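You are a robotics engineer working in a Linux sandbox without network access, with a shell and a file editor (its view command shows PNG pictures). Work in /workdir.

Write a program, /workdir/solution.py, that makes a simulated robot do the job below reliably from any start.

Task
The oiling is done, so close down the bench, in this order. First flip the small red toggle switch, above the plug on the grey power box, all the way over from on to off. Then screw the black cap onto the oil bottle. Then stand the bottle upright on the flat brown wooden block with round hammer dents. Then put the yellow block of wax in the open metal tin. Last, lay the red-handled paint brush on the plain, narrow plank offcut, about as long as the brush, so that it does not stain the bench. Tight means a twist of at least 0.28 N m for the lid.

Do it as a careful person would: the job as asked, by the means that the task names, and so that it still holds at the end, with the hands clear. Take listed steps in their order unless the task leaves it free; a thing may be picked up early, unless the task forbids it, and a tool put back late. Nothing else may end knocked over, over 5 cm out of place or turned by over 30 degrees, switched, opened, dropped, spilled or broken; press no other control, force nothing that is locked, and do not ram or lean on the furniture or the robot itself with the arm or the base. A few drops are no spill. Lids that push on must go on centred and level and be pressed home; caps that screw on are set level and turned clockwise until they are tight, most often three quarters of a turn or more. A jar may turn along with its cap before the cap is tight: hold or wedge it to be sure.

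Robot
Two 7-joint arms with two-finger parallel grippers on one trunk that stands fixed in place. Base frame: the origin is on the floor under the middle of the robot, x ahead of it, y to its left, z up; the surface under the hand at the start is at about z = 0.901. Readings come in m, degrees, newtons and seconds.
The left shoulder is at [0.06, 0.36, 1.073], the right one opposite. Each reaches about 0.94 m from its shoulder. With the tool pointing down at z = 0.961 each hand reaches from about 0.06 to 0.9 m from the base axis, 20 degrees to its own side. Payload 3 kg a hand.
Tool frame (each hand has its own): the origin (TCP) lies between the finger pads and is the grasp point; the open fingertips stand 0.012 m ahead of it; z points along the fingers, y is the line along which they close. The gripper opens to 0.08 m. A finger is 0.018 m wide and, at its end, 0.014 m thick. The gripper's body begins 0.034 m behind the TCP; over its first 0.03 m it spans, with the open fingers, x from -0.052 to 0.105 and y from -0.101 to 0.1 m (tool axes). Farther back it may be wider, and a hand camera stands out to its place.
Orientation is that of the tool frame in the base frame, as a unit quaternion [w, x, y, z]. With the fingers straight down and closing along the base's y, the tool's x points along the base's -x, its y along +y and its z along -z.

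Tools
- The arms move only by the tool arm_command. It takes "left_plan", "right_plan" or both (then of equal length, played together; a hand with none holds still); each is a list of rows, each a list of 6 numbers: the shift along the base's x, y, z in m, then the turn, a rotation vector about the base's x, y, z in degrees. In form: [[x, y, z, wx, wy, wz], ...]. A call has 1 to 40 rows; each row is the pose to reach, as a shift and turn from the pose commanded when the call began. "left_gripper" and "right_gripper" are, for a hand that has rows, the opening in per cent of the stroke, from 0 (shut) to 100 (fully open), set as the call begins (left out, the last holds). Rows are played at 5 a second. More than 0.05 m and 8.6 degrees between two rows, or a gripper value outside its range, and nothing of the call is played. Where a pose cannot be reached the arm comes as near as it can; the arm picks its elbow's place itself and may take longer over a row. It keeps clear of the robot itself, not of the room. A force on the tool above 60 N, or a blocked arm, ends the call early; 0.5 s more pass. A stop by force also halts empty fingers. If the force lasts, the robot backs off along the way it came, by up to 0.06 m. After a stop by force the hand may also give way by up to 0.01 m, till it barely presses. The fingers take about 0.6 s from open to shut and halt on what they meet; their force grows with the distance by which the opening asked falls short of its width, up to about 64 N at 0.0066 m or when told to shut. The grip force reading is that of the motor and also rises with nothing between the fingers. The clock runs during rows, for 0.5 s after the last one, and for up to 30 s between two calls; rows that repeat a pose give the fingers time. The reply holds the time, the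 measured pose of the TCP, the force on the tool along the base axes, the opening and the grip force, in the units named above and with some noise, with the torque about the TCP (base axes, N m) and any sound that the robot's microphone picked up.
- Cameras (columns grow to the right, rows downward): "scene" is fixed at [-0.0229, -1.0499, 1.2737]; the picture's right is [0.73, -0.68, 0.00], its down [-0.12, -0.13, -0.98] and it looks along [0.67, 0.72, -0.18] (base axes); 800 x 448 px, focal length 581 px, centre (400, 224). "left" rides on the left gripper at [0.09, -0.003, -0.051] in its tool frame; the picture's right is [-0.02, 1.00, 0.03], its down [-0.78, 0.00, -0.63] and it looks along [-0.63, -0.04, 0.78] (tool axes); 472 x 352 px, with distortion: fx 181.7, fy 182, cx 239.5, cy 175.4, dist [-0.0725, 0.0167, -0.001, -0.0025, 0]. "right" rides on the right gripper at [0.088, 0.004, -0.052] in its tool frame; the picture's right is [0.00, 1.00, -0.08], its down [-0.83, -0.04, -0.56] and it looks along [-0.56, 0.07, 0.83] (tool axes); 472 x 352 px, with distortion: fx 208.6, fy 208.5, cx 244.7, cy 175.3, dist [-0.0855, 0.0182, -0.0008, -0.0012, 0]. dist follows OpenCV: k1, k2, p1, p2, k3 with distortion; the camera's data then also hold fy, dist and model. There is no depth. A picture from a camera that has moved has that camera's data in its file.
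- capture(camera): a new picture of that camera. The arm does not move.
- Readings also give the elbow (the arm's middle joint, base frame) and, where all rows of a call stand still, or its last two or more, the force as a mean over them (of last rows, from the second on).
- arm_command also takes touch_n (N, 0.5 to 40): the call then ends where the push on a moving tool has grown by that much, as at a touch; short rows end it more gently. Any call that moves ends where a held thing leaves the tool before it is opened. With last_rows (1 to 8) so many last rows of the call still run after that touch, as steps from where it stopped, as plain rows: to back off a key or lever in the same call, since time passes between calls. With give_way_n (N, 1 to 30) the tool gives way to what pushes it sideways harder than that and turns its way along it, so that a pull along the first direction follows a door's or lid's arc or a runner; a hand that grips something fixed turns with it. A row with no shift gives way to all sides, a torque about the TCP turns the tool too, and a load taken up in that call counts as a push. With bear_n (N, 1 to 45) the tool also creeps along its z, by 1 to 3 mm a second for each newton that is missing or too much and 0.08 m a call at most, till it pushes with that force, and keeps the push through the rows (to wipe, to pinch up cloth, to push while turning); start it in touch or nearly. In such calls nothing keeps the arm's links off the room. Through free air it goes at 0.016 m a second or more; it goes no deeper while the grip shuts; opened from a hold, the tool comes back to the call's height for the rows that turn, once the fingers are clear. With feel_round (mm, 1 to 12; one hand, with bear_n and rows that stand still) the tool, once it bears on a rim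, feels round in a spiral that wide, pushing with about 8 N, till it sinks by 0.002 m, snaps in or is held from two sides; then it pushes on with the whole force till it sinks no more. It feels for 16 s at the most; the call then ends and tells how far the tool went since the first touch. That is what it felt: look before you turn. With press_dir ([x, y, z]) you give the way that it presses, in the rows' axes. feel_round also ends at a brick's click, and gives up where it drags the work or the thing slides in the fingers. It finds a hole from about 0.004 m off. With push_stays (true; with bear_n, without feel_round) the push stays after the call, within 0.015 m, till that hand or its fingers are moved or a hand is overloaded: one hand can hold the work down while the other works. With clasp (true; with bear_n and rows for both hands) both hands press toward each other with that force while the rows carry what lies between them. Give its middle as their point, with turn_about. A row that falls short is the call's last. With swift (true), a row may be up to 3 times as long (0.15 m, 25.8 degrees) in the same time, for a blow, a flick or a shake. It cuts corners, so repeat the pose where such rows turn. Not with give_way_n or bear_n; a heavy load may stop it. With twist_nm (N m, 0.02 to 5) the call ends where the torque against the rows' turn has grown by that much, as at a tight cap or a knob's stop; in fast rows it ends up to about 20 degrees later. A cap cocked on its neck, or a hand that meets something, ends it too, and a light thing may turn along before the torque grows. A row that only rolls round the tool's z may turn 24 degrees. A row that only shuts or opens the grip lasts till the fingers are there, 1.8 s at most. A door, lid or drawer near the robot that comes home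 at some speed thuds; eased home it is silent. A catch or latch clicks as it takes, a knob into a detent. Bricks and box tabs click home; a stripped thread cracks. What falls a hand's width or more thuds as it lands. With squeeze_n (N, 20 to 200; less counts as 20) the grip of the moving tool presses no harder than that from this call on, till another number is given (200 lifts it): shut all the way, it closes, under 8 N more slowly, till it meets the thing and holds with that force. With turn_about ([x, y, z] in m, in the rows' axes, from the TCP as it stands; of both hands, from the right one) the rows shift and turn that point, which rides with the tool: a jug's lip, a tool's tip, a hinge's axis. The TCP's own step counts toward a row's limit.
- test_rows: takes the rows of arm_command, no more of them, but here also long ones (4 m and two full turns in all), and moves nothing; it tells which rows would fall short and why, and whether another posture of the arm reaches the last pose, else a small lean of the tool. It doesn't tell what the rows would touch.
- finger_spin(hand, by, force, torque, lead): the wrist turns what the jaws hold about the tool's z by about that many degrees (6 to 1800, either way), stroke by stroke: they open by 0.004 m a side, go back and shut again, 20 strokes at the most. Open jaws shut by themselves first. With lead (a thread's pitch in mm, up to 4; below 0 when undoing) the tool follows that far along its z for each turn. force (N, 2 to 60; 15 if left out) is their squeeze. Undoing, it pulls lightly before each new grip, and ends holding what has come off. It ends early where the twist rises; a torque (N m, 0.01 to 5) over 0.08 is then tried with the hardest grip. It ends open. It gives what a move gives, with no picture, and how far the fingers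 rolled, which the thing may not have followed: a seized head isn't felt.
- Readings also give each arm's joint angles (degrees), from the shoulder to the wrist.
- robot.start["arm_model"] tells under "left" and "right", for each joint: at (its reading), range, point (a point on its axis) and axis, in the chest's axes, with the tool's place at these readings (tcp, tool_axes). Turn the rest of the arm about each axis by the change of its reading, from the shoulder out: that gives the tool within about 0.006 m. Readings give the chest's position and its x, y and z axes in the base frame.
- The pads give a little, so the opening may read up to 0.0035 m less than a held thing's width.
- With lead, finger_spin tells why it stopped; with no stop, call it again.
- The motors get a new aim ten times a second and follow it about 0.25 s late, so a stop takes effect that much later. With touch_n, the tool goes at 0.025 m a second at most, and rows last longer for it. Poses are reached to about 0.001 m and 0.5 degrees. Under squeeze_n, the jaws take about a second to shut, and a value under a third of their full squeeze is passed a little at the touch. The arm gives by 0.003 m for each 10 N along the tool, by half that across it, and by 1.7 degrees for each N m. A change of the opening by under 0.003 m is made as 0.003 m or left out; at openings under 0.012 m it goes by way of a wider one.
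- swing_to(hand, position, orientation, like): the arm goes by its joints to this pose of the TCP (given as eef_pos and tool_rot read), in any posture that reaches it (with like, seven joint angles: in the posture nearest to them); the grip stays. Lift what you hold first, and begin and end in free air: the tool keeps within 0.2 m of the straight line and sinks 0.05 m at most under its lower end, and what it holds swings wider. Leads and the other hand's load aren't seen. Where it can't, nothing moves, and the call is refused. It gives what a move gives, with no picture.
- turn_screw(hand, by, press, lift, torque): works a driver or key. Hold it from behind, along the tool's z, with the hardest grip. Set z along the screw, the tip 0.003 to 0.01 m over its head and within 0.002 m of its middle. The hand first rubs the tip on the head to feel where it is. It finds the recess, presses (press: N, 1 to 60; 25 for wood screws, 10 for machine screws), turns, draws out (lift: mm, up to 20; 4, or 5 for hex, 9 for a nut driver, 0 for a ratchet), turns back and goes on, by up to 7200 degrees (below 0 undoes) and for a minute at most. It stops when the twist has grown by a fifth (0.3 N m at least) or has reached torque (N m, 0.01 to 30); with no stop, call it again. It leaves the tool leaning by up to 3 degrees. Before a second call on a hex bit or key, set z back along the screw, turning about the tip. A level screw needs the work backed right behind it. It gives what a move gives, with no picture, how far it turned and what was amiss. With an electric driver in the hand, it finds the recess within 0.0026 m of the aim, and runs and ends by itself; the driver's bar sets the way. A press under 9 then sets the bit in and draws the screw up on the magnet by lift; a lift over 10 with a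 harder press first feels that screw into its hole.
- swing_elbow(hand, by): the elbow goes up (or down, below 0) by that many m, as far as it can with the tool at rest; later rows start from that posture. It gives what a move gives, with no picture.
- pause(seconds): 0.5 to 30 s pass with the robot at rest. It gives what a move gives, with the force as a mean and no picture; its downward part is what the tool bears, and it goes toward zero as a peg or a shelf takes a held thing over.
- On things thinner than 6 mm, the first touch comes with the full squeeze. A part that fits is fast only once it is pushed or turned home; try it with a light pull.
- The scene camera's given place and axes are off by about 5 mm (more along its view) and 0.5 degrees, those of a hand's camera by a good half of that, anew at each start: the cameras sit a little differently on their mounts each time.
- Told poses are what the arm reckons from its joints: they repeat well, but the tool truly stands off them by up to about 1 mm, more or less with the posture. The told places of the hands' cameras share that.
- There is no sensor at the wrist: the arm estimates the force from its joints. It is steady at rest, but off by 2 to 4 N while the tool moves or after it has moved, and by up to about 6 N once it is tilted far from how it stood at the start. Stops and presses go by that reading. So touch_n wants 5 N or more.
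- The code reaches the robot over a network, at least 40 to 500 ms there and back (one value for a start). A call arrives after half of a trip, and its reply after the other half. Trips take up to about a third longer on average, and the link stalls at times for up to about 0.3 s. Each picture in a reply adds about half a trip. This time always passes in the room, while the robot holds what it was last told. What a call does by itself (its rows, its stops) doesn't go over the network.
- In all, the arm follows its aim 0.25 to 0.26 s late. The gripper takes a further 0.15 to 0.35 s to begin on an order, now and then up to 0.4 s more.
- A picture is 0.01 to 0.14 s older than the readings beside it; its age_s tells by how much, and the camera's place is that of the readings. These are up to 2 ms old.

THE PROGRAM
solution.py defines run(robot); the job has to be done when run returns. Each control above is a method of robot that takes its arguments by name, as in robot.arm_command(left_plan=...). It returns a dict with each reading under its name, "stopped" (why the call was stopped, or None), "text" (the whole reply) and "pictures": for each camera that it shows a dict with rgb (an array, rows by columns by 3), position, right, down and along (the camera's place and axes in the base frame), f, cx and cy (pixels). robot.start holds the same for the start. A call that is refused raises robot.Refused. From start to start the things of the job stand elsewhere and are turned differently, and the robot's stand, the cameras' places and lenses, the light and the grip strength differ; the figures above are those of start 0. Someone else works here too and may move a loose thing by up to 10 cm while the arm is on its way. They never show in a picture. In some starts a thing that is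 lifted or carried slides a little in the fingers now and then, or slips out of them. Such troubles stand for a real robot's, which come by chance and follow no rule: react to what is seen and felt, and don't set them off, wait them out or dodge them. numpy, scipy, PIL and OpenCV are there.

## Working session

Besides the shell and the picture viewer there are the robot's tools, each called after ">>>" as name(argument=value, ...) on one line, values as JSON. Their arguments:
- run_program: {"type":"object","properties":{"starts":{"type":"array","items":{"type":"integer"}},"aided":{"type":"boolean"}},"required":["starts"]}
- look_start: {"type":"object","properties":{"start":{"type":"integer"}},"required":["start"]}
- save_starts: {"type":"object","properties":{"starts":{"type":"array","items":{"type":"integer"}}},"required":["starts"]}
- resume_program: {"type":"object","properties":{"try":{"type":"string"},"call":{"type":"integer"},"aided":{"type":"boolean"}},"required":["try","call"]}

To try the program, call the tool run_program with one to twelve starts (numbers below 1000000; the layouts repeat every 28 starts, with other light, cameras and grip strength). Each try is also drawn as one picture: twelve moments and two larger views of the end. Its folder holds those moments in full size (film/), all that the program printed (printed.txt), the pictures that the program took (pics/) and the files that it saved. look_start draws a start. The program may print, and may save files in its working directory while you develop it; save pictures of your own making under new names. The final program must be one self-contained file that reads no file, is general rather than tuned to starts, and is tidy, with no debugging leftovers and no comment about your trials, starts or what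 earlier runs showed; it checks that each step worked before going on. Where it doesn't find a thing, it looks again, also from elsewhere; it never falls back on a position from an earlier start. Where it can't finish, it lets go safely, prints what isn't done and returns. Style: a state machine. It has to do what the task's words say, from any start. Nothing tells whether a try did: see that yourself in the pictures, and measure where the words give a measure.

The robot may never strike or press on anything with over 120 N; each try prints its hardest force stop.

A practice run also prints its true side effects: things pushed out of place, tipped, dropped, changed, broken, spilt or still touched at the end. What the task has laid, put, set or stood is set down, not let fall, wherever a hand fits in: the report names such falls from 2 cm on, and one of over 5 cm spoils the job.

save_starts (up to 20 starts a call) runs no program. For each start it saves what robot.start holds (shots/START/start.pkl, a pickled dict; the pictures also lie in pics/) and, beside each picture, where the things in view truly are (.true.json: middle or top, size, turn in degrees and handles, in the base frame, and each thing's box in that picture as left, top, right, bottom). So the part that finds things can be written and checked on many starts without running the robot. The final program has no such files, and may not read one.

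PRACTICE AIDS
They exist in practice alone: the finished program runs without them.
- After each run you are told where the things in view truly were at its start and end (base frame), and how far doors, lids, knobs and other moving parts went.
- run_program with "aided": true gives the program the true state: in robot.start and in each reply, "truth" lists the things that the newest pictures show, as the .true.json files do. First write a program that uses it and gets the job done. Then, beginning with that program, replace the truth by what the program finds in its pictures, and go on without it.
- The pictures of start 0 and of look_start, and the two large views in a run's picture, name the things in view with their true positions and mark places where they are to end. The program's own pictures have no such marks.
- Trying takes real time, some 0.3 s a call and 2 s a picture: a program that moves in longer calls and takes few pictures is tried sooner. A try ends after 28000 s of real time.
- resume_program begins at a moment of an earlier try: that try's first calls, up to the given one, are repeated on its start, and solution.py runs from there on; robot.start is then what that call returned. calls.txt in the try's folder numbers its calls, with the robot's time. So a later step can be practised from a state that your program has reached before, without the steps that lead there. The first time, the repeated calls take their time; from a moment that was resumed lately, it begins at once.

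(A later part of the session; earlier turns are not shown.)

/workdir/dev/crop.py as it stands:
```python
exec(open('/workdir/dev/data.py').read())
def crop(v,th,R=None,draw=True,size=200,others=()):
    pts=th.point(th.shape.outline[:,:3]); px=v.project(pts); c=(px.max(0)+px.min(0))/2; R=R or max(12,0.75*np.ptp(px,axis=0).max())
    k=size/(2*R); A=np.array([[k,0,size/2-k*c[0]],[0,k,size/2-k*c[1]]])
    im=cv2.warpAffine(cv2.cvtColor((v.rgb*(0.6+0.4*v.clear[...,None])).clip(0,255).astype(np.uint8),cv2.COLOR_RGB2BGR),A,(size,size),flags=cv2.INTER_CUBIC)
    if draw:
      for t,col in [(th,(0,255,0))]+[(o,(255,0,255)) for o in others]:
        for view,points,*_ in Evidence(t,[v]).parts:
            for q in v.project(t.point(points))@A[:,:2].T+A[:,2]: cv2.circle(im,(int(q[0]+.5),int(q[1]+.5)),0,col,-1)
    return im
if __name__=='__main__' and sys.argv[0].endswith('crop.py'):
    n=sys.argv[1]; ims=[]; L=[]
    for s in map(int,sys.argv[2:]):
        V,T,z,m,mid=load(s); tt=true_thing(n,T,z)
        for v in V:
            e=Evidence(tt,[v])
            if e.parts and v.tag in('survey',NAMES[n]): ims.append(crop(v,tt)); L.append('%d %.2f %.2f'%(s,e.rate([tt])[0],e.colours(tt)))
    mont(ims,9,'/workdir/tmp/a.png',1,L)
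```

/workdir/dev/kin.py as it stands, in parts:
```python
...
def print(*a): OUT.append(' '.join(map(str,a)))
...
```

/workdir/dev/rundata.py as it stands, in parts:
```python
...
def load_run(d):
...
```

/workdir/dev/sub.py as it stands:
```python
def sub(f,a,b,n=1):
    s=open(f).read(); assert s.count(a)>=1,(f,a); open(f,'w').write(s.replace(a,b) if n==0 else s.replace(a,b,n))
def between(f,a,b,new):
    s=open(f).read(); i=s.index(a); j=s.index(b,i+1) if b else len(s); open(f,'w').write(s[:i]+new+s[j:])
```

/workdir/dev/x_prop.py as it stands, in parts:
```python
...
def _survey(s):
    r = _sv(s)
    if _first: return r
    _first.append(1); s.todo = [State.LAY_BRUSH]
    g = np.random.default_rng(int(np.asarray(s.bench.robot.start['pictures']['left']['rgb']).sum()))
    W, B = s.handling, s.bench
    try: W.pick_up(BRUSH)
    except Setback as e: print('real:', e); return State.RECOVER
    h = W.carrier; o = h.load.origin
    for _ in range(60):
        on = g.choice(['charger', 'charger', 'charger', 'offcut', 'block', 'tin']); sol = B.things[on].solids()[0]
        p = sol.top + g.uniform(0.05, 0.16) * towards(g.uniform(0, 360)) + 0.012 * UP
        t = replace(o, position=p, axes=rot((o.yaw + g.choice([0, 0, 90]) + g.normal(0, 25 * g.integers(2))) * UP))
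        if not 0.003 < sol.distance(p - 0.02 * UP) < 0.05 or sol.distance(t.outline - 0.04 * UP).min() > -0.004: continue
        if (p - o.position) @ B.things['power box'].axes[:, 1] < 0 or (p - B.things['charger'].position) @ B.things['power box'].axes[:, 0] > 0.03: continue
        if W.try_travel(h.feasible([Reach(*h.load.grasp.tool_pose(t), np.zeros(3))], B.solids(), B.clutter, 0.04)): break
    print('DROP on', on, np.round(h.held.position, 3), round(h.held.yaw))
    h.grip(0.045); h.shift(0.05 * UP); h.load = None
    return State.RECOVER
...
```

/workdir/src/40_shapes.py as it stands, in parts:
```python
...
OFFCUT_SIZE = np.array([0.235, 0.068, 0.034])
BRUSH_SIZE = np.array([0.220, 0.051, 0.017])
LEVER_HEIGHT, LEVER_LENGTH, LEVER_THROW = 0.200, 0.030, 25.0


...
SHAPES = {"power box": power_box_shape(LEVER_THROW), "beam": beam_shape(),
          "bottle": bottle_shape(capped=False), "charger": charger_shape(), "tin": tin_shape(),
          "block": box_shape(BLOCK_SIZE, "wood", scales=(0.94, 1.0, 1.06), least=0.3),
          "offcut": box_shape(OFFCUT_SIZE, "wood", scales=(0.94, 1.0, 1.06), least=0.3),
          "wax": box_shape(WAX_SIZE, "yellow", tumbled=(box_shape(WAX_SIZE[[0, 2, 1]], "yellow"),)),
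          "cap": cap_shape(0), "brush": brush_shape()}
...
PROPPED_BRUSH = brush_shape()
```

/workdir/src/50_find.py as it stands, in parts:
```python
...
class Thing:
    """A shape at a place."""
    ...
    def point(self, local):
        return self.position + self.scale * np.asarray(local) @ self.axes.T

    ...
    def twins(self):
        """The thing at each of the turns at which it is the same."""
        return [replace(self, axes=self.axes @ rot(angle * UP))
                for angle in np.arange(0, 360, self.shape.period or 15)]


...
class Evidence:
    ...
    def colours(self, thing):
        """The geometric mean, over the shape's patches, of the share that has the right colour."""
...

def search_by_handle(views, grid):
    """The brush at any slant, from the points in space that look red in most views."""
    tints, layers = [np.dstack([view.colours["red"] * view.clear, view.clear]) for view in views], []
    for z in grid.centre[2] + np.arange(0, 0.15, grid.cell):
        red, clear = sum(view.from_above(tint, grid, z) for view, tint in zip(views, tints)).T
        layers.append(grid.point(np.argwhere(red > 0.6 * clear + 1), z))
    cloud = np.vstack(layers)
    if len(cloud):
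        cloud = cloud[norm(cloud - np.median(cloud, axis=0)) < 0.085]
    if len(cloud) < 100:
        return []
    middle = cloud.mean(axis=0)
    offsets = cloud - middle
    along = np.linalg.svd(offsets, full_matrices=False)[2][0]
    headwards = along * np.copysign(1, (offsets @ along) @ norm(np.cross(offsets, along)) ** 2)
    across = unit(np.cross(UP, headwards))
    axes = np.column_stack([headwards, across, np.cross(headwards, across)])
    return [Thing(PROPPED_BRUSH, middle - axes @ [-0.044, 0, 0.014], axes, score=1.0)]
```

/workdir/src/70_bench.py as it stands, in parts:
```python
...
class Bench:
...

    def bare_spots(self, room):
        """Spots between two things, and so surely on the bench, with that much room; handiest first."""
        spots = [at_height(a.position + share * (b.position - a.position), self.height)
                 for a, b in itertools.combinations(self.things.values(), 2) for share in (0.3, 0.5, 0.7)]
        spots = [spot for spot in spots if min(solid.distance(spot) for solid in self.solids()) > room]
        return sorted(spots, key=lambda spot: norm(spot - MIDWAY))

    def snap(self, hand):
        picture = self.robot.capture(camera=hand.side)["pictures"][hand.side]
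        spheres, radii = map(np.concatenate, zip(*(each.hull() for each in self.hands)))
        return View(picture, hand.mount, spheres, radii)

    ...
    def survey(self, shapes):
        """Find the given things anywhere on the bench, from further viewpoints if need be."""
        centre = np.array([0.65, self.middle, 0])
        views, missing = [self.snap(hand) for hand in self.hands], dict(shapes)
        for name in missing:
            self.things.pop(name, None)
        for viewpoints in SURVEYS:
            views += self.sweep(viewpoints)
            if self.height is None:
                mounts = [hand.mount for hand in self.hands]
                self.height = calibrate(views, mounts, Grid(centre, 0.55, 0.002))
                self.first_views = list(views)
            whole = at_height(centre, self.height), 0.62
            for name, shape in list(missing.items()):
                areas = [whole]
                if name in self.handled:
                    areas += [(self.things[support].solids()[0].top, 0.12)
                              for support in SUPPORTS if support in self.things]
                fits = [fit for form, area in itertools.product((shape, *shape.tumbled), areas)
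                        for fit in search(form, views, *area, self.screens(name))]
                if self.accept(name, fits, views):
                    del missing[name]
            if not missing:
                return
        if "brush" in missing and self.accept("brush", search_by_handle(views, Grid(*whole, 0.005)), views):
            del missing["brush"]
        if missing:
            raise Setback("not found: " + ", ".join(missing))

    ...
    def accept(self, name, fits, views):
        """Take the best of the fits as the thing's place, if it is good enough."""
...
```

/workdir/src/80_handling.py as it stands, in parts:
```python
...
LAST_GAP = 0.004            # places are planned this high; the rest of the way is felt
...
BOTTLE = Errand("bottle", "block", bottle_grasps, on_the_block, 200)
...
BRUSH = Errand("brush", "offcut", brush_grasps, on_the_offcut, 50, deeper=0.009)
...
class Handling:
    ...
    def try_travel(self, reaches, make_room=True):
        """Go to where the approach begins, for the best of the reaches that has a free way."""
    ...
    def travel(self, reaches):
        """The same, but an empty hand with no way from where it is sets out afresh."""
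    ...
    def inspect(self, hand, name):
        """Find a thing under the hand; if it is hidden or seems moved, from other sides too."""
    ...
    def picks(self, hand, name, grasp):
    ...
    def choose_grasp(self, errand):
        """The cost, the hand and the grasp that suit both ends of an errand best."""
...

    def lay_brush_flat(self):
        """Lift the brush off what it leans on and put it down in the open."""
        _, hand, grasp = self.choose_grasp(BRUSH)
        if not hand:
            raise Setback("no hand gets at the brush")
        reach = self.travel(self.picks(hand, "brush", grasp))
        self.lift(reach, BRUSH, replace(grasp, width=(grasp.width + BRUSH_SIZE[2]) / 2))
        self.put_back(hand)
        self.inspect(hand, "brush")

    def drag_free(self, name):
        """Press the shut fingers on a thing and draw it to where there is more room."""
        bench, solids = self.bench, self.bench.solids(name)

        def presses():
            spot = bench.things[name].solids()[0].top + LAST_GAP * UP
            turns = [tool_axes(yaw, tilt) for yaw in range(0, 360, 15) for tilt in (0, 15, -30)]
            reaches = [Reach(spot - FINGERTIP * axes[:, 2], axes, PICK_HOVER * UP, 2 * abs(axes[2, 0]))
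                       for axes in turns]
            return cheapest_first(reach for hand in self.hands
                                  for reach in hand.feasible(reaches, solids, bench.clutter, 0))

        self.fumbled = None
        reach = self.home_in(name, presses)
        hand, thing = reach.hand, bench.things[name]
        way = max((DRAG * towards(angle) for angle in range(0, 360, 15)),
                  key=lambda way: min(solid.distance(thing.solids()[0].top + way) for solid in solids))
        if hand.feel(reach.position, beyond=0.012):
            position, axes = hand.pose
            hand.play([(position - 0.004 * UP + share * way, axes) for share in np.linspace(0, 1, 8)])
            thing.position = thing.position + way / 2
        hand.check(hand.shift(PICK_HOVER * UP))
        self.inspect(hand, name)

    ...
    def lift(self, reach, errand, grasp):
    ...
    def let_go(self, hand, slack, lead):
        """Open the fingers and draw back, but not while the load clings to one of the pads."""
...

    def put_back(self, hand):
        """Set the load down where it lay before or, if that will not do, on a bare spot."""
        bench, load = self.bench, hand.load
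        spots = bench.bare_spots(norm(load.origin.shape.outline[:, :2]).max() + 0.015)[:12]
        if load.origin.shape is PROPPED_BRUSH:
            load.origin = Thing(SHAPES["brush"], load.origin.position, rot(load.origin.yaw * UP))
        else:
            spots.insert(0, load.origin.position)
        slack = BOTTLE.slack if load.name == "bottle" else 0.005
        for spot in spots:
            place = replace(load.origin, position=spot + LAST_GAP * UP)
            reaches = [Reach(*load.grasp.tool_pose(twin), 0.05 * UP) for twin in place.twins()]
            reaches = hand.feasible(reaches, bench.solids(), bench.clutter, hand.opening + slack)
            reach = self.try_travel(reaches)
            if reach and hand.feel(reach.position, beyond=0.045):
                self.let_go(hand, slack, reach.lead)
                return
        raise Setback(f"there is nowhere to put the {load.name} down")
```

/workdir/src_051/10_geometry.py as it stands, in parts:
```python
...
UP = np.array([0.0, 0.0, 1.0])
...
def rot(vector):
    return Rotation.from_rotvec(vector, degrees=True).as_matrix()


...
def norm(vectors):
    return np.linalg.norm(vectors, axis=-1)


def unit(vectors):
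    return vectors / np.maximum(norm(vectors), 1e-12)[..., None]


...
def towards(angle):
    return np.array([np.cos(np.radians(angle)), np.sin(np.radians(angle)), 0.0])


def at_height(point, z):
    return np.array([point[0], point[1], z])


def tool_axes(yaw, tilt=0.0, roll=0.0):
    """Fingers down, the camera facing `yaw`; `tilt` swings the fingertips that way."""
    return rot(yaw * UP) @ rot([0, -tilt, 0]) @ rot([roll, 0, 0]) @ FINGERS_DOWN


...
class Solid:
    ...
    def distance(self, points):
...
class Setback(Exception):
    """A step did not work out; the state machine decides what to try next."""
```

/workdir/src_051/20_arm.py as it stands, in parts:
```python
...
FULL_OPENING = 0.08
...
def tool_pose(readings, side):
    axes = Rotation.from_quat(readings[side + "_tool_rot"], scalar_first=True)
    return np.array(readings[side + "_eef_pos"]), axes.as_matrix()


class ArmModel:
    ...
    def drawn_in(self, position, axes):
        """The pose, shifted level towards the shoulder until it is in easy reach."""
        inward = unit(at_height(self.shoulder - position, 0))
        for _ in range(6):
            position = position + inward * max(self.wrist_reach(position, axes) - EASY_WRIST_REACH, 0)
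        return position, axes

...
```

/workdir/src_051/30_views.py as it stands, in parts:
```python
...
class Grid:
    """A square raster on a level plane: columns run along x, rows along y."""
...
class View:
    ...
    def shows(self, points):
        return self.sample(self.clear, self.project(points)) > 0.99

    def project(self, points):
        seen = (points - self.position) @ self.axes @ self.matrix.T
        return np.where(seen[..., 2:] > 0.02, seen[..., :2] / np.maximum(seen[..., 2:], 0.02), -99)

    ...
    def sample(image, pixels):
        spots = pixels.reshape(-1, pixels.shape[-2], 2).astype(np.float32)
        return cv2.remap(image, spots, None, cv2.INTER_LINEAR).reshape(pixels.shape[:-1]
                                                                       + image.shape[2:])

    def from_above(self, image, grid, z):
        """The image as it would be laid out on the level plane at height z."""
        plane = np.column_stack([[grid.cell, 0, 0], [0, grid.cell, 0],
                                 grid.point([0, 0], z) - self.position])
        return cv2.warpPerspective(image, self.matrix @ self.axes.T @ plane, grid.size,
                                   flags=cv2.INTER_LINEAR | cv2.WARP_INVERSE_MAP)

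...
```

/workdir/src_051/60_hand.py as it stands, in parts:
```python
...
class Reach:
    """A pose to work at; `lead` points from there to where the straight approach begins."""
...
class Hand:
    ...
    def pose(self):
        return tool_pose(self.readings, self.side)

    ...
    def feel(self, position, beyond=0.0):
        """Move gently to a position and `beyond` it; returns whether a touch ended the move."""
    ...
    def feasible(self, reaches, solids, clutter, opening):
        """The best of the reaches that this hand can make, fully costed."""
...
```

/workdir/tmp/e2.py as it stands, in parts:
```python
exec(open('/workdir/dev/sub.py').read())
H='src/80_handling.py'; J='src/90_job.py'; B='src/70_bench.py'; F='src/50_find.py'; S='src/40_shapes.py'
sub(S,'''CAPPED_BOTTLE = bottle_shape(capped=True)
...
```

>>> run_program(starts=[0,1,2,3,5,6], aided=true)

```text
start 0: the program ran to its end; ended at 112 s after 78 calls; force stops 0; side effects: paint brush is still touched; picture: runs/059_start0/film.png
truly, at the start (base frame, m): power switch middle [0.709, -0.741, 1.108], turned to 24.9 degrees (shut -25.0, open 25.0); linseed oil bottle middle [0.524, -0.356, 0.985], turned 154.0 degrees; striking block middle [0.67, -0.251, 0.915], turned -46.0 degrees; beeswax block middle [0.491, -0.276, 0.913], turned -36.0 degrees; open tin middle [0.838, -0.492, 0.932], turned 87.0 degrees; paint brush middle [0.534, -0.603, 0.91], turned -50.0 degrees; wood offcut middle [0.556, -0.081, 0.919], turned -86.0 degrees
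truly, at the end (base frame, m): power switch middle [0.709, -0.741, 1.108], turned to 24.9 degrees (shut -25.0, open 25.0); linseed oil bottle middle [0.524, -0.356, 0.985], turned 154.0 degrees; striking block middle [0.67, -0.251, 0.915], turned -46.0 degrees; beeswax block middle [0.491, -0.276, 0.913], turned -36.0 degrees; open tin middle [0.838, -0.492, 0.932], turned 87.0 degrees; paint brush middle [0.179, -0.28, 1.548], turned 41.0 degrees; wood offcut middle [0.554, -0.08, 0.919], turned -86.0 degrees
truly, parts that move: power switch turns from -25 (shut) to 25 (open) degrees: 24.9 at the start, 24.9 to 24.9 on the way, 24.9 at the end; vice jaw slides from -70 (shut) to 49 (open) mm: -0 at the start, -0 to -0 on the way, -0 at the end; vice handle turns from 0 (shut) to 360 (open) degrees: -0 at the start, -0 to -0 on the way, -0 at the end; bolt drawer slides from 0 (shut) to 330 (open) mm: 0 at the start, 0 to 0 on the way, 0 at the end
brush [ 534.8 -603.5  900.5] yaw-50 s0.38 true [0.534, -0.603, 0.91] -50.0 0
DROP on offcut [ 0.636 -0.057  0.949] 40
by handle [(array([ 0.64 , -0.057,  0.917]), 41, -18)]
brush [637.8 -59.1 909.2] yaw41 s1.00 true [0.637, -0.06, 0.931] 42.0 14
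LAY_BRUSH: there is nowhere to put the brush down
RECOVER: there is nowhere to put the brush down
RECOVER: there is nowhere to put the brush down
RECOVER: there is nowhere to put the brush down
RECOVER: there is nowhere to put the brush down
RECOVER: there is nowhere to put the brush down
WITHDRAW: there is nowhere to put the brush down
WITHDRAW: there is nowhere to put the brush down
WITHDRAW: there is nowhere to put the brush down
WITHDRAW: there is nowhere to put the brush down
WITHDRAW: there is nowhere to put the brush down
WITHDRAW: there is nowhere to put the brush down
Not done: lay the brush on the offcut

start 1: the program ran to its end; ended at 325 s after 238 calls; force stops 0; side effects: paint brush on the floor; paint brush was dropped, not set down; picture: runs/059_start1/film.png
truly, at the start (base frame, m): power switch middle [0.834, -0.733, 1.108], turned to 24.9 degrees (shut -25.0, open 25.0); linseed oil bottle middle [0.524, -0.282, 0.986], turned 20.0 degrees; striking block middle [0.695, -0.167, 0.914], turned 139.0 degrees; beeswax block middle [0.608, -0.384, 0.914], turned 161.0 degrees; open tin middle [0.881, -0.457, 0.933], turned 38.0 degrees; paint brush middle [0.652, -0.617, 0.91], turned -42.0 degrees; wood offcut middle [0.528, -0.124, 0.918], turned 52.0 degrees
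truly, at the end (base frame, m): power switch middle [0.834, -0.733, 1.108], turned to 24.9 degrees (shut -25.0, open 25.0); linseed oil bottle middle [0.524, -0.282, 0.986], turned 20.0 degrees; striking block middle [0.695, -0.167, 0.914], turned 139.0 degrees; beeswax block middle [0.608, -0.384, 0.914], turned 161.0 degrees; open tin middle [0.881, -0.457, 0.933], turned 38.0 degrees; paint brush middle [0.21, 0.208, 0.033], turned 90.0 degrees; wood offcut middle [0.528, -0.124, 0.918], turned 52.0 degrees
truly, parts that move: power switch turns from -25 (shut) to 25 (open) degrees: 24.9 at the start, 24.9 to 24.9 on the way, 24.9 at the end; vice jaw slides from -70 (shut) to 49 (open) mm: -0 at the start, -0 to -0 on the way, -0 at the end; vice handle turns from 0 (shut) to 360 (open) degrees: -0 at the start, -0 to -0 on the way, -0 at the end; bolt drawer slides from 0 (shut) to 330 (open) mm: 0 at the start, 0 to 0 on the way, 0 at the end
brush [ 654.6 -616.3  902.3] yaw-42 s0.35 true [0.652, -0.617, 0.91] -42.0 0
DROP on offcut [ 0.421 -0.166  0.946] -42
by handle []
SURVEY: not found: brush
by handle []
SURVEY: not found: brush
by handle []
SURVEY: not found: brush
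by handle []
SURVEY: not found: brush
by handle []
SURVEY: not found: brush
by handle []
SURVEY: not found: brush
Not done: lay the brush on the offcut

start 2: the program ran to its end; ended at 326 s after 217 calls; force stops 0; side effects: none; picture: runs/059_start2/film.png
truly, at the start (base frame, m): power switch middle [0.961, 0.222, 1.101], turned to 24.9 degrees (shut -25.0, open 25.0); linseed oil bottle middle [0.54, 0.3, 0.979], turned 122.0 degrees; striking block middle [0.504, 0.446, 0.907], turned -164.0 degrees; beeswax block middle [0.561, 0.131, 0.907], turned -28.0 degrees; open tin middle [0.842, 0.477, 0.926], turned 65.0 degrees; paint brush middle [0.754, 0.159, 0.903], turned -3.0 degrees; wood offcut middle [0.357, 0.337, 0.913], turned -71.0 degrees; oak peg middle [0.611, 0.499, 0.907], turned -48.0 degrees
truly, at the end (base frame, m): power switch middle [0.961, 0.222, 1.101], turned to 24.9 degrees (shut -25.0, open 25.0); linseed oil bottle middle [0.54, 0.3, 0.979], turned 122.0 degrees; striking block middle [0.504, 0.446, 0.907], turned -164.0 degrees; beeswax block middle [0.561, 0.131, 0.907], turned -28.0 degrees; open tin middle [0.842, 0.477, 0.926], turned 65.0 degrees; paint brush middle [0.713, 0.162, 0.928], turned 95.0 degrees; wood offcut middle [0.357, 0.337, 0.913], turned -71.0 degrees
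truly, parts that move: power switch turns from -25 (shut) to 25 (open) degrees: 24.9 at the start, 24.9 to 24.9 on the way, 24.9 at the end; second timber screw slides from 0 (shut) to 35 (open) mm: 0 at the start, 0 to 0 on the way, 0 at the end; first timber screw slides from 0 (shut) to 35 (open) mm: 0 at the start, 0 to 0 on the way, 0 at the end; vice jaw slides from -70 (shut) to 49 (open) mm: -0 at the start, -0 to -0 on the way, -0 at the end; vice handle turns from 0 (shut) to 360 (open) degrees: -0 at the start, -0 to -0 on the way, -0 at the end
brush [753.9 160.4 894.1] yaw-3 s0.31 true [0.754, 0.159, 0.903] -3.0 0
DROP on charger [0.709 0.197 0.96 ] 88
brush [731.  181.2 894.1] yaw79 s0.23 true [0.713, 0.162, 0.928] 95.0 26
LAY_BRUSH: the brush is not where it was
brush [731.2 181.1 894.1] yaw78 s0.23 true [0.713, 0.162, 0.928] 95.0 26
LAY_BRUSH: the brush is not where it was
brush [730.  169.6 894.1] yaw80 s0.21 true [0.713, 0.162, 0.928] 95.0 26
LAY_BRUSH: the brush is not where it was
brush [732.1 181.2 894.1] yaw77 s0.23 true [0.713, 0.162, 0.928] 95.0 26
LAY_BRUSH: the brush is not where it was
brush [731.4 181.6 894.1] yaw78 s0.23 true [0.713, 0.162, 0.928] 95.0 26
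LAY_BRUSH: the brush is not where it was
brush [730.9 180.4 894.1] yaw77 s0.23 true [0.713, 0.162, 0.928] 95.0 26
LAY_BRUSH: the brush is not where it was
Not done: lay the brush on the offcut

start 3: the program ran to its end; ended at 342 s after 221 calls; force stops 0; side effects: none; picture: runs/059_start3/film.png
truly, at the start (base frame, m): power switch middle [0.756, -0.654, 1.108], turned to 24.9 degrees (shut -25.0, open 25.0); linseed oil bottle middle [0.635, -0.063, 0.986], turned -127.0 degrees; striking block middle [0.7, -0.155, 0.915], turned -54.0 degrees; beeswax block middle [0.474, -0.377, 0.914], turned -32.0 degrees; open tin middle [0.88, -0.442, 0.933], turned 103.0 degrees; paint brush middle [0.574, -0.518, 0.91], turned -48.0 degrees; wood offcut middle [0.445, -0.004, 0.92], turned -147.0 degrees
truly, at the end (base frame, m): power switch middle [0.756, -0.654, 1.108], turned to 24.9 degrees (shut -25.0, open 25.0); linseed oil bottle middle [0.635, -0.063, 0.986], turned -127.0 degrees; striking block middle [0.7, -0.155, 0.915], turned -54.0 degrees; beeswax block middle [0.474, -0.377, 0.914], turned -32.0 degrees; open tin middle [0.88, -0.442, 0.933], turned 103.0 degrees; paint brush middle [0.732, -0.326, 0.945], turned 81.0 degrees; wood offcut middle [0.445, -0.004, 0.92], turned -147.0 degrees
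truly, parts that move: power switch turns from -25 (shut) to 25 (open) degrees: 24.9 at the start, 24.9 to 24.9 on the way, 24.9 at the end; vice jaw slides from -70 (shut) to 49 (open) mm: -0 at the start, -0 to -0 on the way, -0 at the end; vice handle turns from 0 (shut) to 360 (open) degrees: -0 at the start, -0 to -0 on the way, -0 at the end; second timber screw slides from 0 (shut) to 35 (open) mm: 0 at the start, 0 to 0 on the way, 0 at the end
brush [ 575.5 -517.6  901.9] yaw-48 s0.37 true [0.574, -0.518, 0.91] -48.0 0
DROP on charger [ 0.738 -0.334  0.968] 71
brush [ 717.9 -331.2  955.9] yaw97 s0.18 true [0.732, -0.326, 0.945] 81.0 24
LAY_BRUSH: the brush is not where it was
brush [ 718.7 -329.8  955.9] yaw96 s0.18 true [0.732, -0.326, 0.945] 81.0 24
LAY_BRUSH: the brush is not where it was
brush [ 718.8 -328.9  955.9] yaw96 s0.18 true [0.732, -0.326, 0.945] 81.0 24
LAY_BRUSH: the brush is not where it was
brush [ 718.6 -329.7  955.9] yaw96 s0.18 true [0.732, -0.326, 0.945] 81.0 24
LAY_BRUSH: the brush is not where it was
brush [ 718.7 -329.   955.9] yaw96 s0.18 true [0.732, -0.326, 0.945] 81.0 24
LAY_BRUSH: the brush is not where it was
brush [ 719.2 -329.5  955.9] yaw96 s0.19 true [0.732, -0.326, 0.945] 81.0 24
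LAY_BRUSH: the brush is not where it was
Not done: lay the brush on the offcut

start 5: the program ran to its end; ended at 256 s after 143 calls; force stops 0; side effects: none; picture: runs/059_start5/film.png
truly, at the start (base frame, m): power switch middle [0.899, -0.506, 1.106], turned to 24.9 degrees (shut -25.0, open 25.0); linseed oil bottle middle [0.752, -0.067, 0.983], turned -149.0 degrees; striking block middle [0.668, 0.085, 0.912], turned 33.0 degrees; beeswax block middle [0.685, -0.232, 0.911], turned 24.0 degrees; open tin middle [0.931, -0.197, 0.93], turned 85.0 degrees; paint brush middle [0.728, -0.422, 0.908], turned -37.0 degrees; wood offcut middle [0.511, -0.019, 0.915], turned -64.0 degrees; lid middle [0.532, -0.21, 0.907], turned -34.0 degrees
truly, at the end (base frame, m): power switch middle [0.899, -0.506, 1.106], turned to 24.9 degrees (shut -25.0, open 25.0); linseed oil bottle middle [0.752, -0.067, 0.983], turned -149.0 degrees; striking block middle [0.668, 0.085, 0.912], turned 33.0 degrees; beeswax block middle [0.685, -0.232, 0.911], turned 24.0 degrees; open tin middle [0.931, -0.197, 0.93], turned 85.0 degrees; paint brush middle [0.603, -0.118, 0.932], turned -42.0 degrees; wood offcut middle [0.511, -0.019, 0.915], turned -64.0 degrees
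truly, parts that move: power switch turns from -25 (shut) to 25 (open) degrees: 24.9 at the start, 24.9 to 24.9 on the way, 24.9 at the end; vice jaw slides from -70 (shut) to 49 (open) mm: -0 at the start, -0 to -0 on the way, -0 at the end; vice handle turns from 0 (shut) to 360 (open) degrees: -0 at the start, -0 to -0 on the way, -0 at the end; bolt drawer slides from 0 (shut) to 330 (open) mm: 0 at the start, 0 to 0 on the way, 0 at the end
brush [ 728.7 -421.3  899.9] yaw-37 s0.35 true [0.728, -0.422, 0.908] -37.0 0
DROP on offcut [ 0.591 -0.111  0.942] -37
brush [ 607.7 -108.6  899.9] yaw-48 s0.19 true [0.603, -0.118, 0.932] -42.0 16
LAY_BRUSH: there is no free way to the work
brush [ 608.7 -108.2  899.9] yaw-48 s0.19 true [0.603, -0.118, 0.932] -42.0 16
LAY_BRUSH: there is no free way to the work
brush [ 606.5 -109.8  899.9] yaw-46 s0.19 true [0.603, -0.118, 0.932] -42.0 16
LAY_BRUSH: there is no free way to the work
brush [ 607.8 -108.2  899.9] yaw-48 s0.19 true [0.603, -0.118, 0.932] -42.0 16
LAY_BRUSH: there is no free way to the work
brush [ 607.8 -108.7  899.9] yaw-47 s0.19 true [0.603, -0.118, 0.932] -42.0 16
LAY_BRUSH: there is no free way to the work
brush [ 609.1 -109.   899.9] yaw-48 s0.19 true [0.603, -0.118, 0.932] -42.0 16
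LAY_BRUSH: there is no free way to the work
Not done: lay the brush on the offcut

start 6: the program ran to its end; ended at 103 s after 68 calls; force stops 0; side effects: none; picture: runs/059_start6/film.png
truly, at the start (base frame, m): power switch middle [0.86, -0.582, 1.104], turned to 24.9 degrees (shut -25.0, open 25.0); linseed oil bottle middle [0.643, -0.162, 0.981], turned 56.0 degrees; striking block middle [0.643, 0.046, 0.909], turned 50.0 degrees; beeswax block middle [0.491, -0.309, 0.909], turned 43.0 degrees; open tin middle [0.919, -0.275, 0.928], turned 165.0 degrees; paint brush middle [0.672, -0.475, 0.906], turned -43.0 degrees; wood offcut middle [0.44, -0.134, 0.916], turned 91.0 degrees
truly, at the end (base frame, m): power switch middle [0.86, -0.582, 1.104], turned to 24.9 degrees (shut -25.0, open 25.0); linseed oil bottle middle [0.643, -0.162, 0.981], turned 56.0 degrees; striking block middle [0.643, 0.046, 0.909], turned 50.0 degrees; beeswax block middle [0.49, -0.31, 0.909], turned 43.0 degrees; open tin middle [0.919, -0.275, 0.928], turned 165.0 degrees; paint brush middle [0.441, -0.13, 0.942], turned -89.0 degrees; wood offcut middle [0.44, -0.134, 0.916], turned 91.0 degrees
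truly, parts that move: power switch turns from -25 (shut) to 25 (open) degrees: 24.9 at the start, 24.9 to 24.9 on the way, 24.9 at the end; vice jaw slides from -70 (shut) to 49 (open) mm: -0 at the start, -0 to -0 on the way, -0 at the end; vice handle turns from 0 (shut) to 360 (open) degrees: -0 at the start, -0 to -0 on the way, -0 at the end; bolt drawer slides from 0 (shut) to 330 (open) mm: 0 at the start, 0 to 0 on the way, 0 at the end
brush [ 672.4 -475.2  896.9] yaw-43 s0.41 true [0.672, -0.475, 0.906] -43.0 0
DROP on offcut [ 0.483 -0.181  0.945] -43
brush [ 541.  -142.3  896.9] yaw-71 s0.41 true [0.54, -0.142, 0.906] -71.0 0
All done.
```

```bash
cd /workdir && cat > tmp/prop2.py <<'EOF'
exec(open('/workdir/dev/rundata.py').read())
def go(run,lo,hi):
    V,K,m=load_run(run); z=K[-1]['height']; mid=np.clip(np.mean([V[0].readings[h+'_eef_pos'][1] for h in('left','right')]),-.25,.25)
    idx=[i for i,v in enumerate(V) if v.tag=='survey'][lo:hi]; T=V[idx[-1]].truth['paint brush']
    for dz in (0,-0.02):
        t,=search_by_handle([V[i] for i in idx],Grid(np.array([.65,mid,z+dz]),0.62,0.005))
        c=t.point([0,0,0.014]); print(run,lo,dz,'err',1e3*(c-T['centre'])@t.axes,'yaw %.0f pitch %.0f'%(t.yaw-T['yaw'],np.degrees(np.arcsin(t.axes[2,0]))),T['tilt'],T.get('foot_top_z'), 1e3*(np.array(T['handles'][0] if 'handles' in T and isinstance(T['handles'],list) and not isinstance(T['handles'][0],dict) else c)-c)@t.axes)
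for s in (0,2,3,5,6): go('059_start%d'%s,12,24)
for s in (0,2,3): go('059_start%d'%s,0,12)
EOF
python tmp/prop2.py
```

```text
059_start0 12 0 err [ 7.9  1.  -6. ] yaw 1 pitch -17 14 [0.896, 0.966] [-71.9  -0.9   2.5]
059_start0 12 -0.02 err [ 8.2  1.1 -6.2] yaw 1 pitch -17 14 [0.896, 0.966] [-72.2  -0.9   2.4]
059_start2 12 0 err [20.2 19.9 12.8] yaw 18 pitch 38 26 [0.872, 0.984] [-81.6  -1.5  -1.5]
059_start2 12 -0.02 err [ 7.9 21.  11.6] yaw 24 pitch 42 26 [0.872, 0.984] [-67.    2.4   2. ]
059_start3 12 0 err [ 28.7 -45.2  -2.6] yaw -71 pitch -51 24 [0.897, 0.993] [-55.5 -13.4  -0.4]
059_start3 12 -0.02 err [ 33.  -46.2  -0.3] yaw -75 pitch -51 24 [0.897, 0.993] [-57.4 -13.5   0.3]
059_start5 12 0 err [ 3.  -0.3 -3.4] yaw 0 pitch -17 16 [0.894, 0.97] [-67.3   1.2   0.9]
059_start5 12 -0.02 err [ 3.2 -0.2 -3.6] yaw 0 pitch -17 16 [0.894, 0.97] [-67.4   1.2   0.9]
059_start6 12 0 err [ 1.1 -6.7 12.9] yaw -2 pitch 2 0 [0.897, 0.914] [-65.5   4.3 -11.2]
059_start6 12 -0.02 err [-0.9 -5.2  7.5] yaw -3 pitch 6 0 [0.897, 0.914] [-63.2   1.6  -1.7]
059_start0 0 0 err [ 1.1 -2.9  4.5] yaw -2 pitch -1 0 [0.901, 0.918] [-65.5   0.5  -6.5]
059_start0 0 -0.02 err [ 6.8 -4.9 -6.5] yaw -2 pitch -5 0 [0.901, 0.918] [-70.8   1.5  -0.3]
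059_start2 0 0 err [ 6.  -0.1  2.7] yaw -0 pitch 0 0 [0.895, 0.912] [-71.1  -0.5  -2.6]
059_start2 0 -0.02 err [12.3 -0.9 -6.1] yaw -1 pitch -3 0 [0.895, 0.912] [-77.2  -0.1   2.3]
059_start3 0 0 err [-1.5 -2.1  5. ] yaw -1 pitch -0 0 [0.902, 0.919] [-62.9   1.   -5.5]
059_start3 0 -0.02 err [ 1.9 -3.2 -3.5] yaw -2 pitch -3 0 [0.902, 0.919] [-66.2   1.5  -0.1]
```

```bash
cd /workdir && python dev/rundata.py 059_start2:15,17,19,21 059_start3:15,17,18,19,21
```

```text
(no output)
```

View /workdir/tmp/a.png

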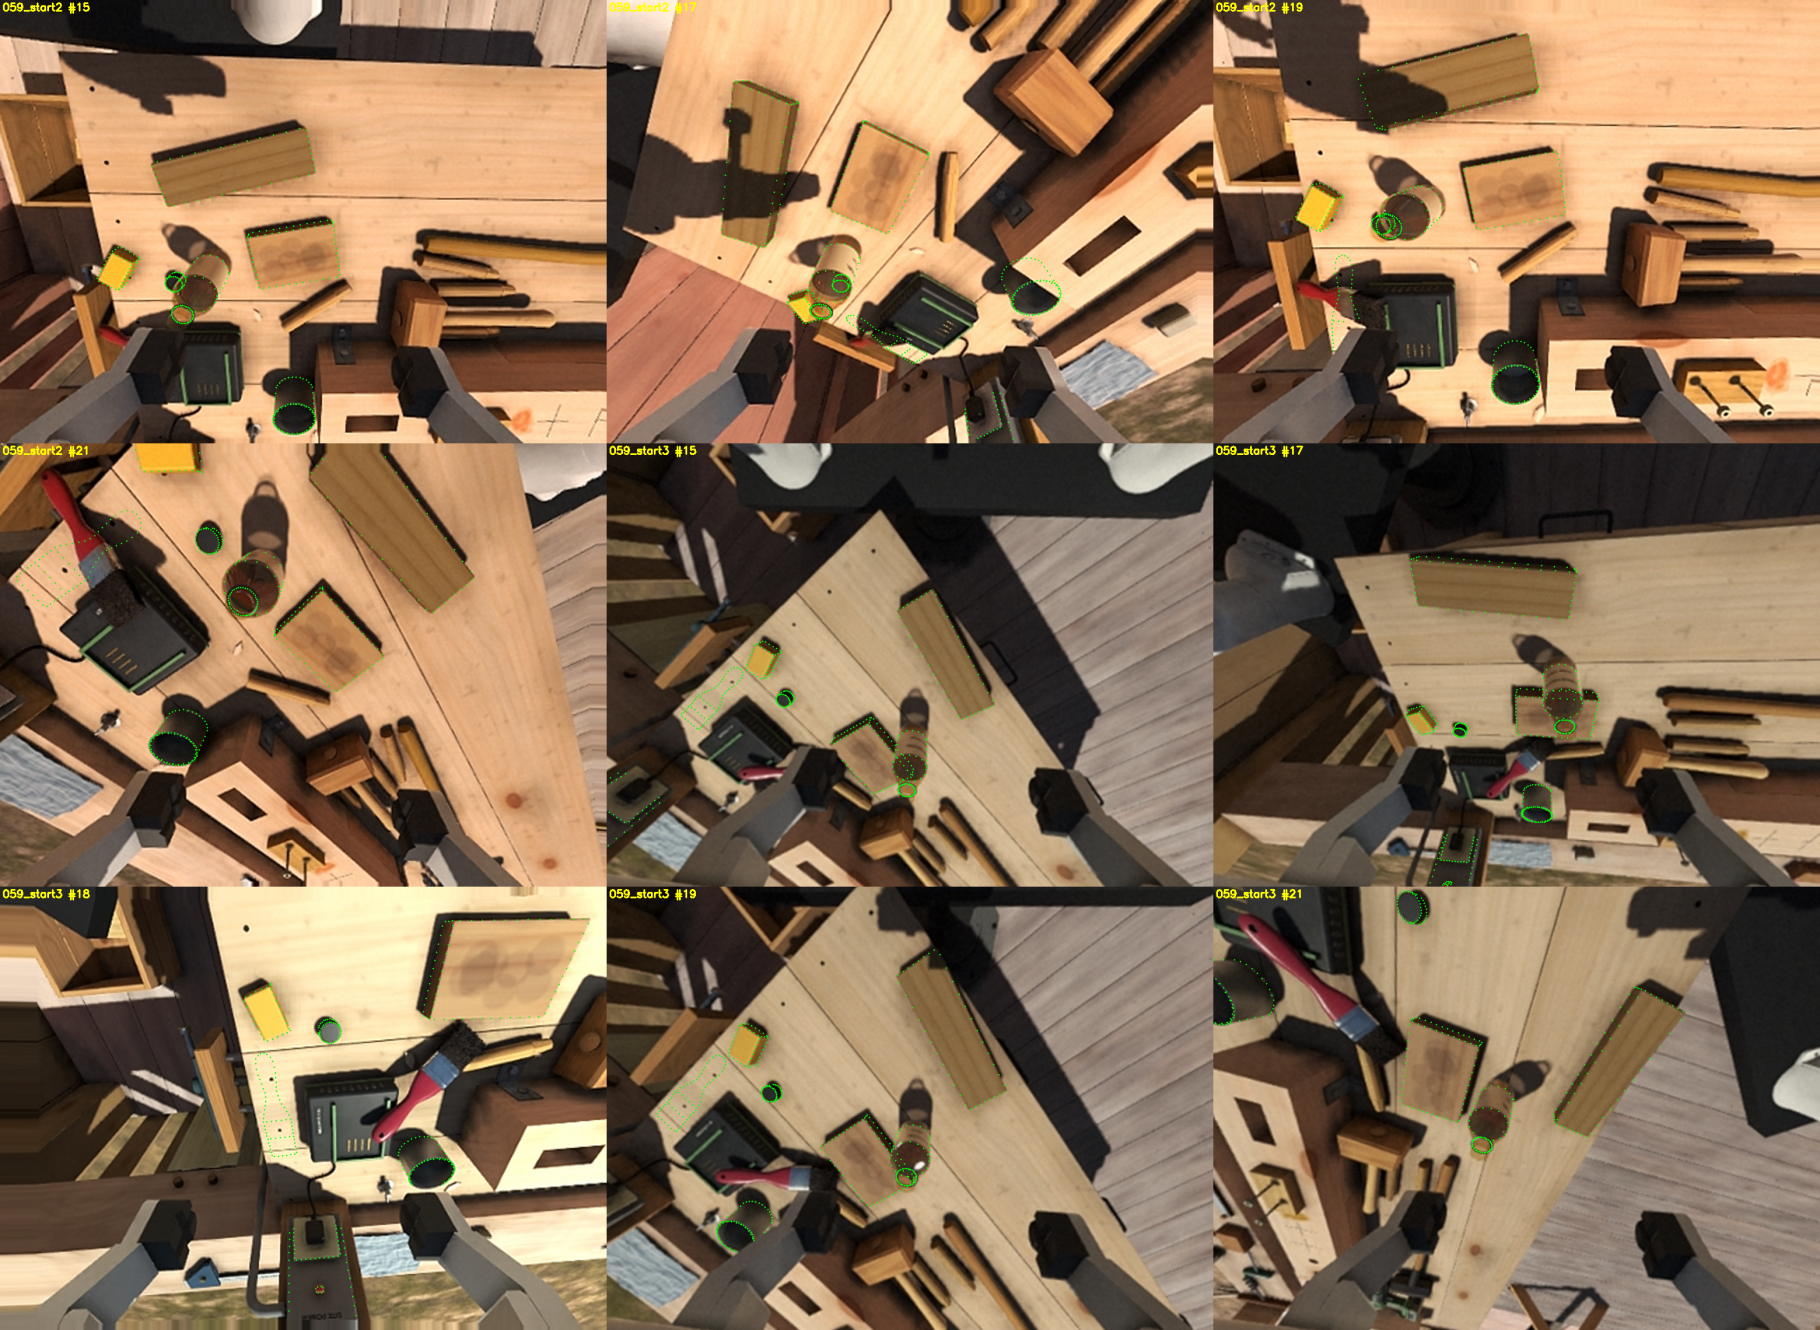

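```bash
cd /workdir && cat > tmp/prop3.py <<'EOF'
exec(open('/workdir/dev/rundata.py').read())
for run in ('059_start2','059_start3'):
    V,K,m=load_run(run); z=K[-1]['height']
    idx=[i for i,v in enumerate(V) if v.tag=='survey'][12:24]; T=V[idx[-1]].truth['paint brush']
    c=np.array(T['centre']); a=unit(c-T['handles'][0]); pts=c+np.outer(np.linspace(-0.1,0.0,6),a)
    for i in idx+list(range(idx[-1]+1,idx[-1]+7)):
        v=V[i]; px=v.project(pts); print(run[-1],i,v.cam[0],np.round(100*v.position).astype(int),' '.join('%.1f'%r if s else ' - ' for r,s in zip(v.sample(v.colours['red'],px),v.shows(pts))), v.sample(v.rgb,px)[2].astype(int))
EOF
python tmp/prop3.py
```

```text
2 13 l [ 28  79 139]  -   -   -   -   -   -  [0 0 0]
2 14 r [ 28 -80 138]  -   -   -   -   -   -  [0 0 0]
2 15 l [ 30  43 135] 1.0 1.0 1.0  -   -   -  [148  35  32]
2 16 r [ 30   3 134] 1.0 1.0 1.0 1.0 1.0 1.0 [144  41  48]
2 17 l [ 45  60 130] 1.0 1.0 1.0 1.0 1.0 0.5 [154  47  37]
2 18 r [ 45  19 130] 1.0 1.0 1.0 1.0 1.0 1.0 [141  35  40]
2 19 l [ 45  43 134] 1.0 1.0 1.0 1.0 1.0 1.0 [160  32  31]
2 20 r [ 45   3 134] 1.0 1.0 1.0 1.0 1.0 1.0 [144  35  42]
2 21 l [ 45  27 130] 1.0 1.0 1.0 1.0 1.0 1.0 [144  27  28]
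2 22 r [ 45 -13 130] 1.0 1.0 1.0 1.0 1.0 1.0 [143  38  47]
2 23 l [ 51  43 128] 1.0 1.0 1.0 1.0 1.0 1.0 [151  33  30]
2 24 r [ 51   3 127] 1.0 1.0 1.0 1.0 1.0 1.0 [152  37  45]
2 25 l [ 71   5 103] 0.0 1.0 1.0 1.0 1.0 1.0 [96 20 24]
2 26 l [ 78   4 106] 0.1 1.0 1.0 1.0 1.0 1.0 [154  27  34]
2 27 l [ 62   7 106] 1.0 1.0 1.0 1.0 1.0 1.0 [159  33  38]
2 28 l [ 69  -3 108] 0.0 1.0 1.0 1.0 1.0 1.0 [159  30  34]
2 29 l [ 71   5 116] 1.0 1.0 1.0 1.0 1.0 1.0 [153  26  30]
2 30 l [ 74   2 116] 1.0 1.0 1.0 1.0 1.0 1.0 [150  25  30]
3 13 l [ 28  79 139]  -   -   -   -   -   -  [0 0 0]
3 14 r [ 28 -80 139] 1.0 1.0 1.0 1.0 1.0 1.0 [147  51  66]
3 15 l [ 30  -4 135] 1.0 1.0 1.0 0.9  -   -  [119  43  51]
3 16 r [ 31 -44 135] 1.0 1.0 1.0 1.0 1.0 1.0 [143  40  56]
3 17 l [ 45  12 130] 1.0 1.0 1.0 1.0 1.0 1.0 [114  34  44]
3 18 r [ 45 -28 130] 1.0 1.0 1.0 1.0 1.0 1.0 [165  47  64]
3 19 l [ 44  -4 134] 1.0 1.0 1.0 1.0 1.0 1.0 [124  39  49]
3 20 r [ 45 -44 134] 1.0 1.0 1.0 1.0 1.0 1.0 [153  41  57]
3 21 l [ 45 -20 130] 0.8 1.0 1.0 1.0 1.0 1.0 [112  33  45]
3 22 r [ 45 -60 130] 1.0 1.0 1.0 1.0 1.0 1.0 [141  39  55]
3 23 l [ 51  -4 127] 1.0 1.0 1.0 1.0 1.0 1.0 [124  36  47]
3 24 r [ 51 -44 128] 1.0 1.0 1.0 1.0 1.0 1.0 [153  41  57]
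3 25 r [ 73 -45 109] 1.0 1.0 1.0 0.7 0.6 1.0 [156  38  53]
3 26 r [ 82 -44 112] 1.0 1.0 1.0 0.6 0.7 0.6 [145  46  61]
3 27 r [ 65 -46 112] 1.0 1.0 1.0 1.0 1.0 1.0 [143  40  55]
3 28 r [ 74 -53 114] 0.7 1.0 1.0 1.0 1.0 1.0 [173  50  62]
3 29 r [ 73 -45 122] 1.0 1.0 1.0 1.0 1.0 1.0 [159  38  55]
3 30 r [ 78 -48 122] 1.0 1.0 1.0 1.0 1.0 1.0 [164  41  57]
```

```bash
cd /workdir && cp src_051/70_bench.py src/70_bench.py && cat > tmp/e3.py <<'EOF'
exec(open('/workdir/dev/sub.py').read())
H='src/80_handling.py'; J='src/90_job.py'; B='src/70_bench.py'; F='src/50_find.py'; S='src/40_shapes.py'
sub(S,'''BRUSH_SIZE = np.array([0.220, 0.051, 0.017])
''','''BRUSH_SIZE = np.array([0.220, 0.051, 0.017])
HANDLE_MIDDLE = np.array([-0.042, 0.0, 0.009])
''')
between(F,'def search_by_handle',None,'''def search_by_handle(views, centre, reach):
    """The brush at any slant, from the points in space that look red in most views.

    Its score lets it win over a doubtful fit of the outline, but not over a good one."""
    grid, layers = Grid(centre, reach, 0.005), []
    tints = [np.dstack([view.colours["red"] * view.clear, view.clear]) for view in views]
    for z in centre[2] + np.arange(-0.03, 0.13, grid.cell):
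        red, clear = sum(view.from_above(tint, grid, z) for view, tint in zip(views, tints)).T
        layers.append(grid.point(np.argwhere(red > 0.6 * clear + 1), z))
    cloud = np.vstack(layers)
    if len(cloud):
        cloud = cloud[norm(cloud - np.median(cloud, axis=0)) < 0.09]
    if len(cloud) < 100:
        return []
    middle = cloud.mean(axis=0)
    offsets = cloud - middle
    along = np.linalg.svd(offsets, full_matrices=False)[2][0]
    widening = along * np.copysign(1, (offsets @ along) @ norm(np.cross(offsets, along)) ** 2)
    across = unit(np.cross(UP, widening))
    axes = np.column_stack([widening, across, np.cross(widening, across)])
    return [Thing(PROPPED_BRUSH, middle - axes @ HANDLE_MIDDLE, axes, score=0.28)]


''')
sub(B,'''                if self.accept(name, fits, views):
                    del missing[name]
''','''                if name == "brush" and name in self.handled:
                    fits += search_by_handle(views, *areas[0])
                if self.accept(name, fits, views):
                    del missing[name]
''')
between(B,'    def bare_spots','    def snap','''    def bare_places(self, thing):
        """Where a thing would have room around it, between two others and so surely on the bench."""
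        solids, pairs = self.solids(), itertools.combinations(self.things.values(), 2)
        for (a, b), share, yaw in itertools.product(pairs, (0.3, 0.5, 0.7), range(0, 360, 20)):
            spot = at_height(a.position + share * (b.position - a.position), self.height)
            place = replace(thing, position=spot, axes=rot(yaw * UP))
            if all(solid.distance(place.outline).min() > 0.025 for solid in solids):
                yield place

''')
between(H,'    def lay_brush_flat','    def drag_free','''    def lay_brush_flat(self):
        """See from all round how the brush leans, lift it off and put it down in the open."""
        bench, views = self.bench, []
        over = bench.things["brush"].point(HANDLE_MIDDLE) + 0.13 * UP
        hand = min(self.hands, key=lambda hand: norm(hand.model.shoulder - over))
        for yaw in range(-150, 180, 60):
            spot = Reach(*hand.model.drawn_in(over - 0.03 * towards(yaw), tool_axes(yaw)), np.zeros(3))
            if self.try_travel(hand.feasible([spot], bench.solids(), bench.clutter, FULL_OPENING)):
                views.append(bench.snap(hand))
        if len(views) > 2:
            bench.accept("brush", search_by_handle(views, at_height(over, bench.height), 0.15), views)
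        _, hand, grasp = self.choose_grasp(BRUSH)
        if not hand:
            raise Setback("no hand gets at the brush")
        reach = self.travel(self.picks(hand, "brush", grasp))
        self.lift(reach, BRUSH, replace(grasp, width=(grasp.width + BRUSH_SIZE[2]) / 2))
        self.put_back(hand)
        self.inspect(hand, "brush")

''')
between(H,'    def put_back(self',None,'''    def put_back(self, hand):
        """Set the load down where it lay before or, if that will not do, in the open."""
        bench, load = self.bench, hand.load
        choices = [load.origin.twins()]
        if load.origin.shape is PROPPED_BRUSH:
            choices, load.origin = [], replace(load.origin, shape=SHAPES["brush"])
        slack = BOTTLE.slack if load.name == "bottle" else 0.005
        for places in (*choices, bench.bare_places(load.origin)):
            poses = [load.grasp.tool_pose(place) for place in places]
            reaches = [Reach(position + LAST_GAP * UP, axes, 0.05 * UP, 5 * norm(position - hand.pose[0]))
                       for position, axes in poses]
            reach = reaches and self.try_travel(hand.feasible(reaches, bench.solids(), bench.clutter,
                                                              hand.opening + slack))
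            if reach and hand.feel(reach.position, beyond=0.045):
                self.let_go(hand, slack, reach.lead)
                return
        raise Setback(f"there is nowhere to put the {load.name} down")


''')
sub('dev/x_prop.py',"        if W.try_travel(","        if (p - B.things['offcut'].position) @ B.things['power box'].axes[:, 0] < 0.02 or (t.outline - o.position).dot(B.things['power box'].axes[:, 1]).min() < -0.04: continue\n        if W.try_travel(")
sub('dev/x_prop.py',"range(60)","range(300)")
EOF
python tmp/e3.py; dev/b.sh dev/x_prop.py; tail -c 300 src/50_find.py | cat -A | tail -4; tail -c 100 src_051/50_find.py | cat -A | tail -3
```

```text
    axes = np.column_stack([widening, across, np.cross(widening, across)])$
    return [Thing(PROPPED_BRUSH, middle - axes @ HANDLE_MIDDLE, axes, score=0.28)]$
$
$
    return [refine(guess, views, screens) for guess in guesses]$
$
$
```

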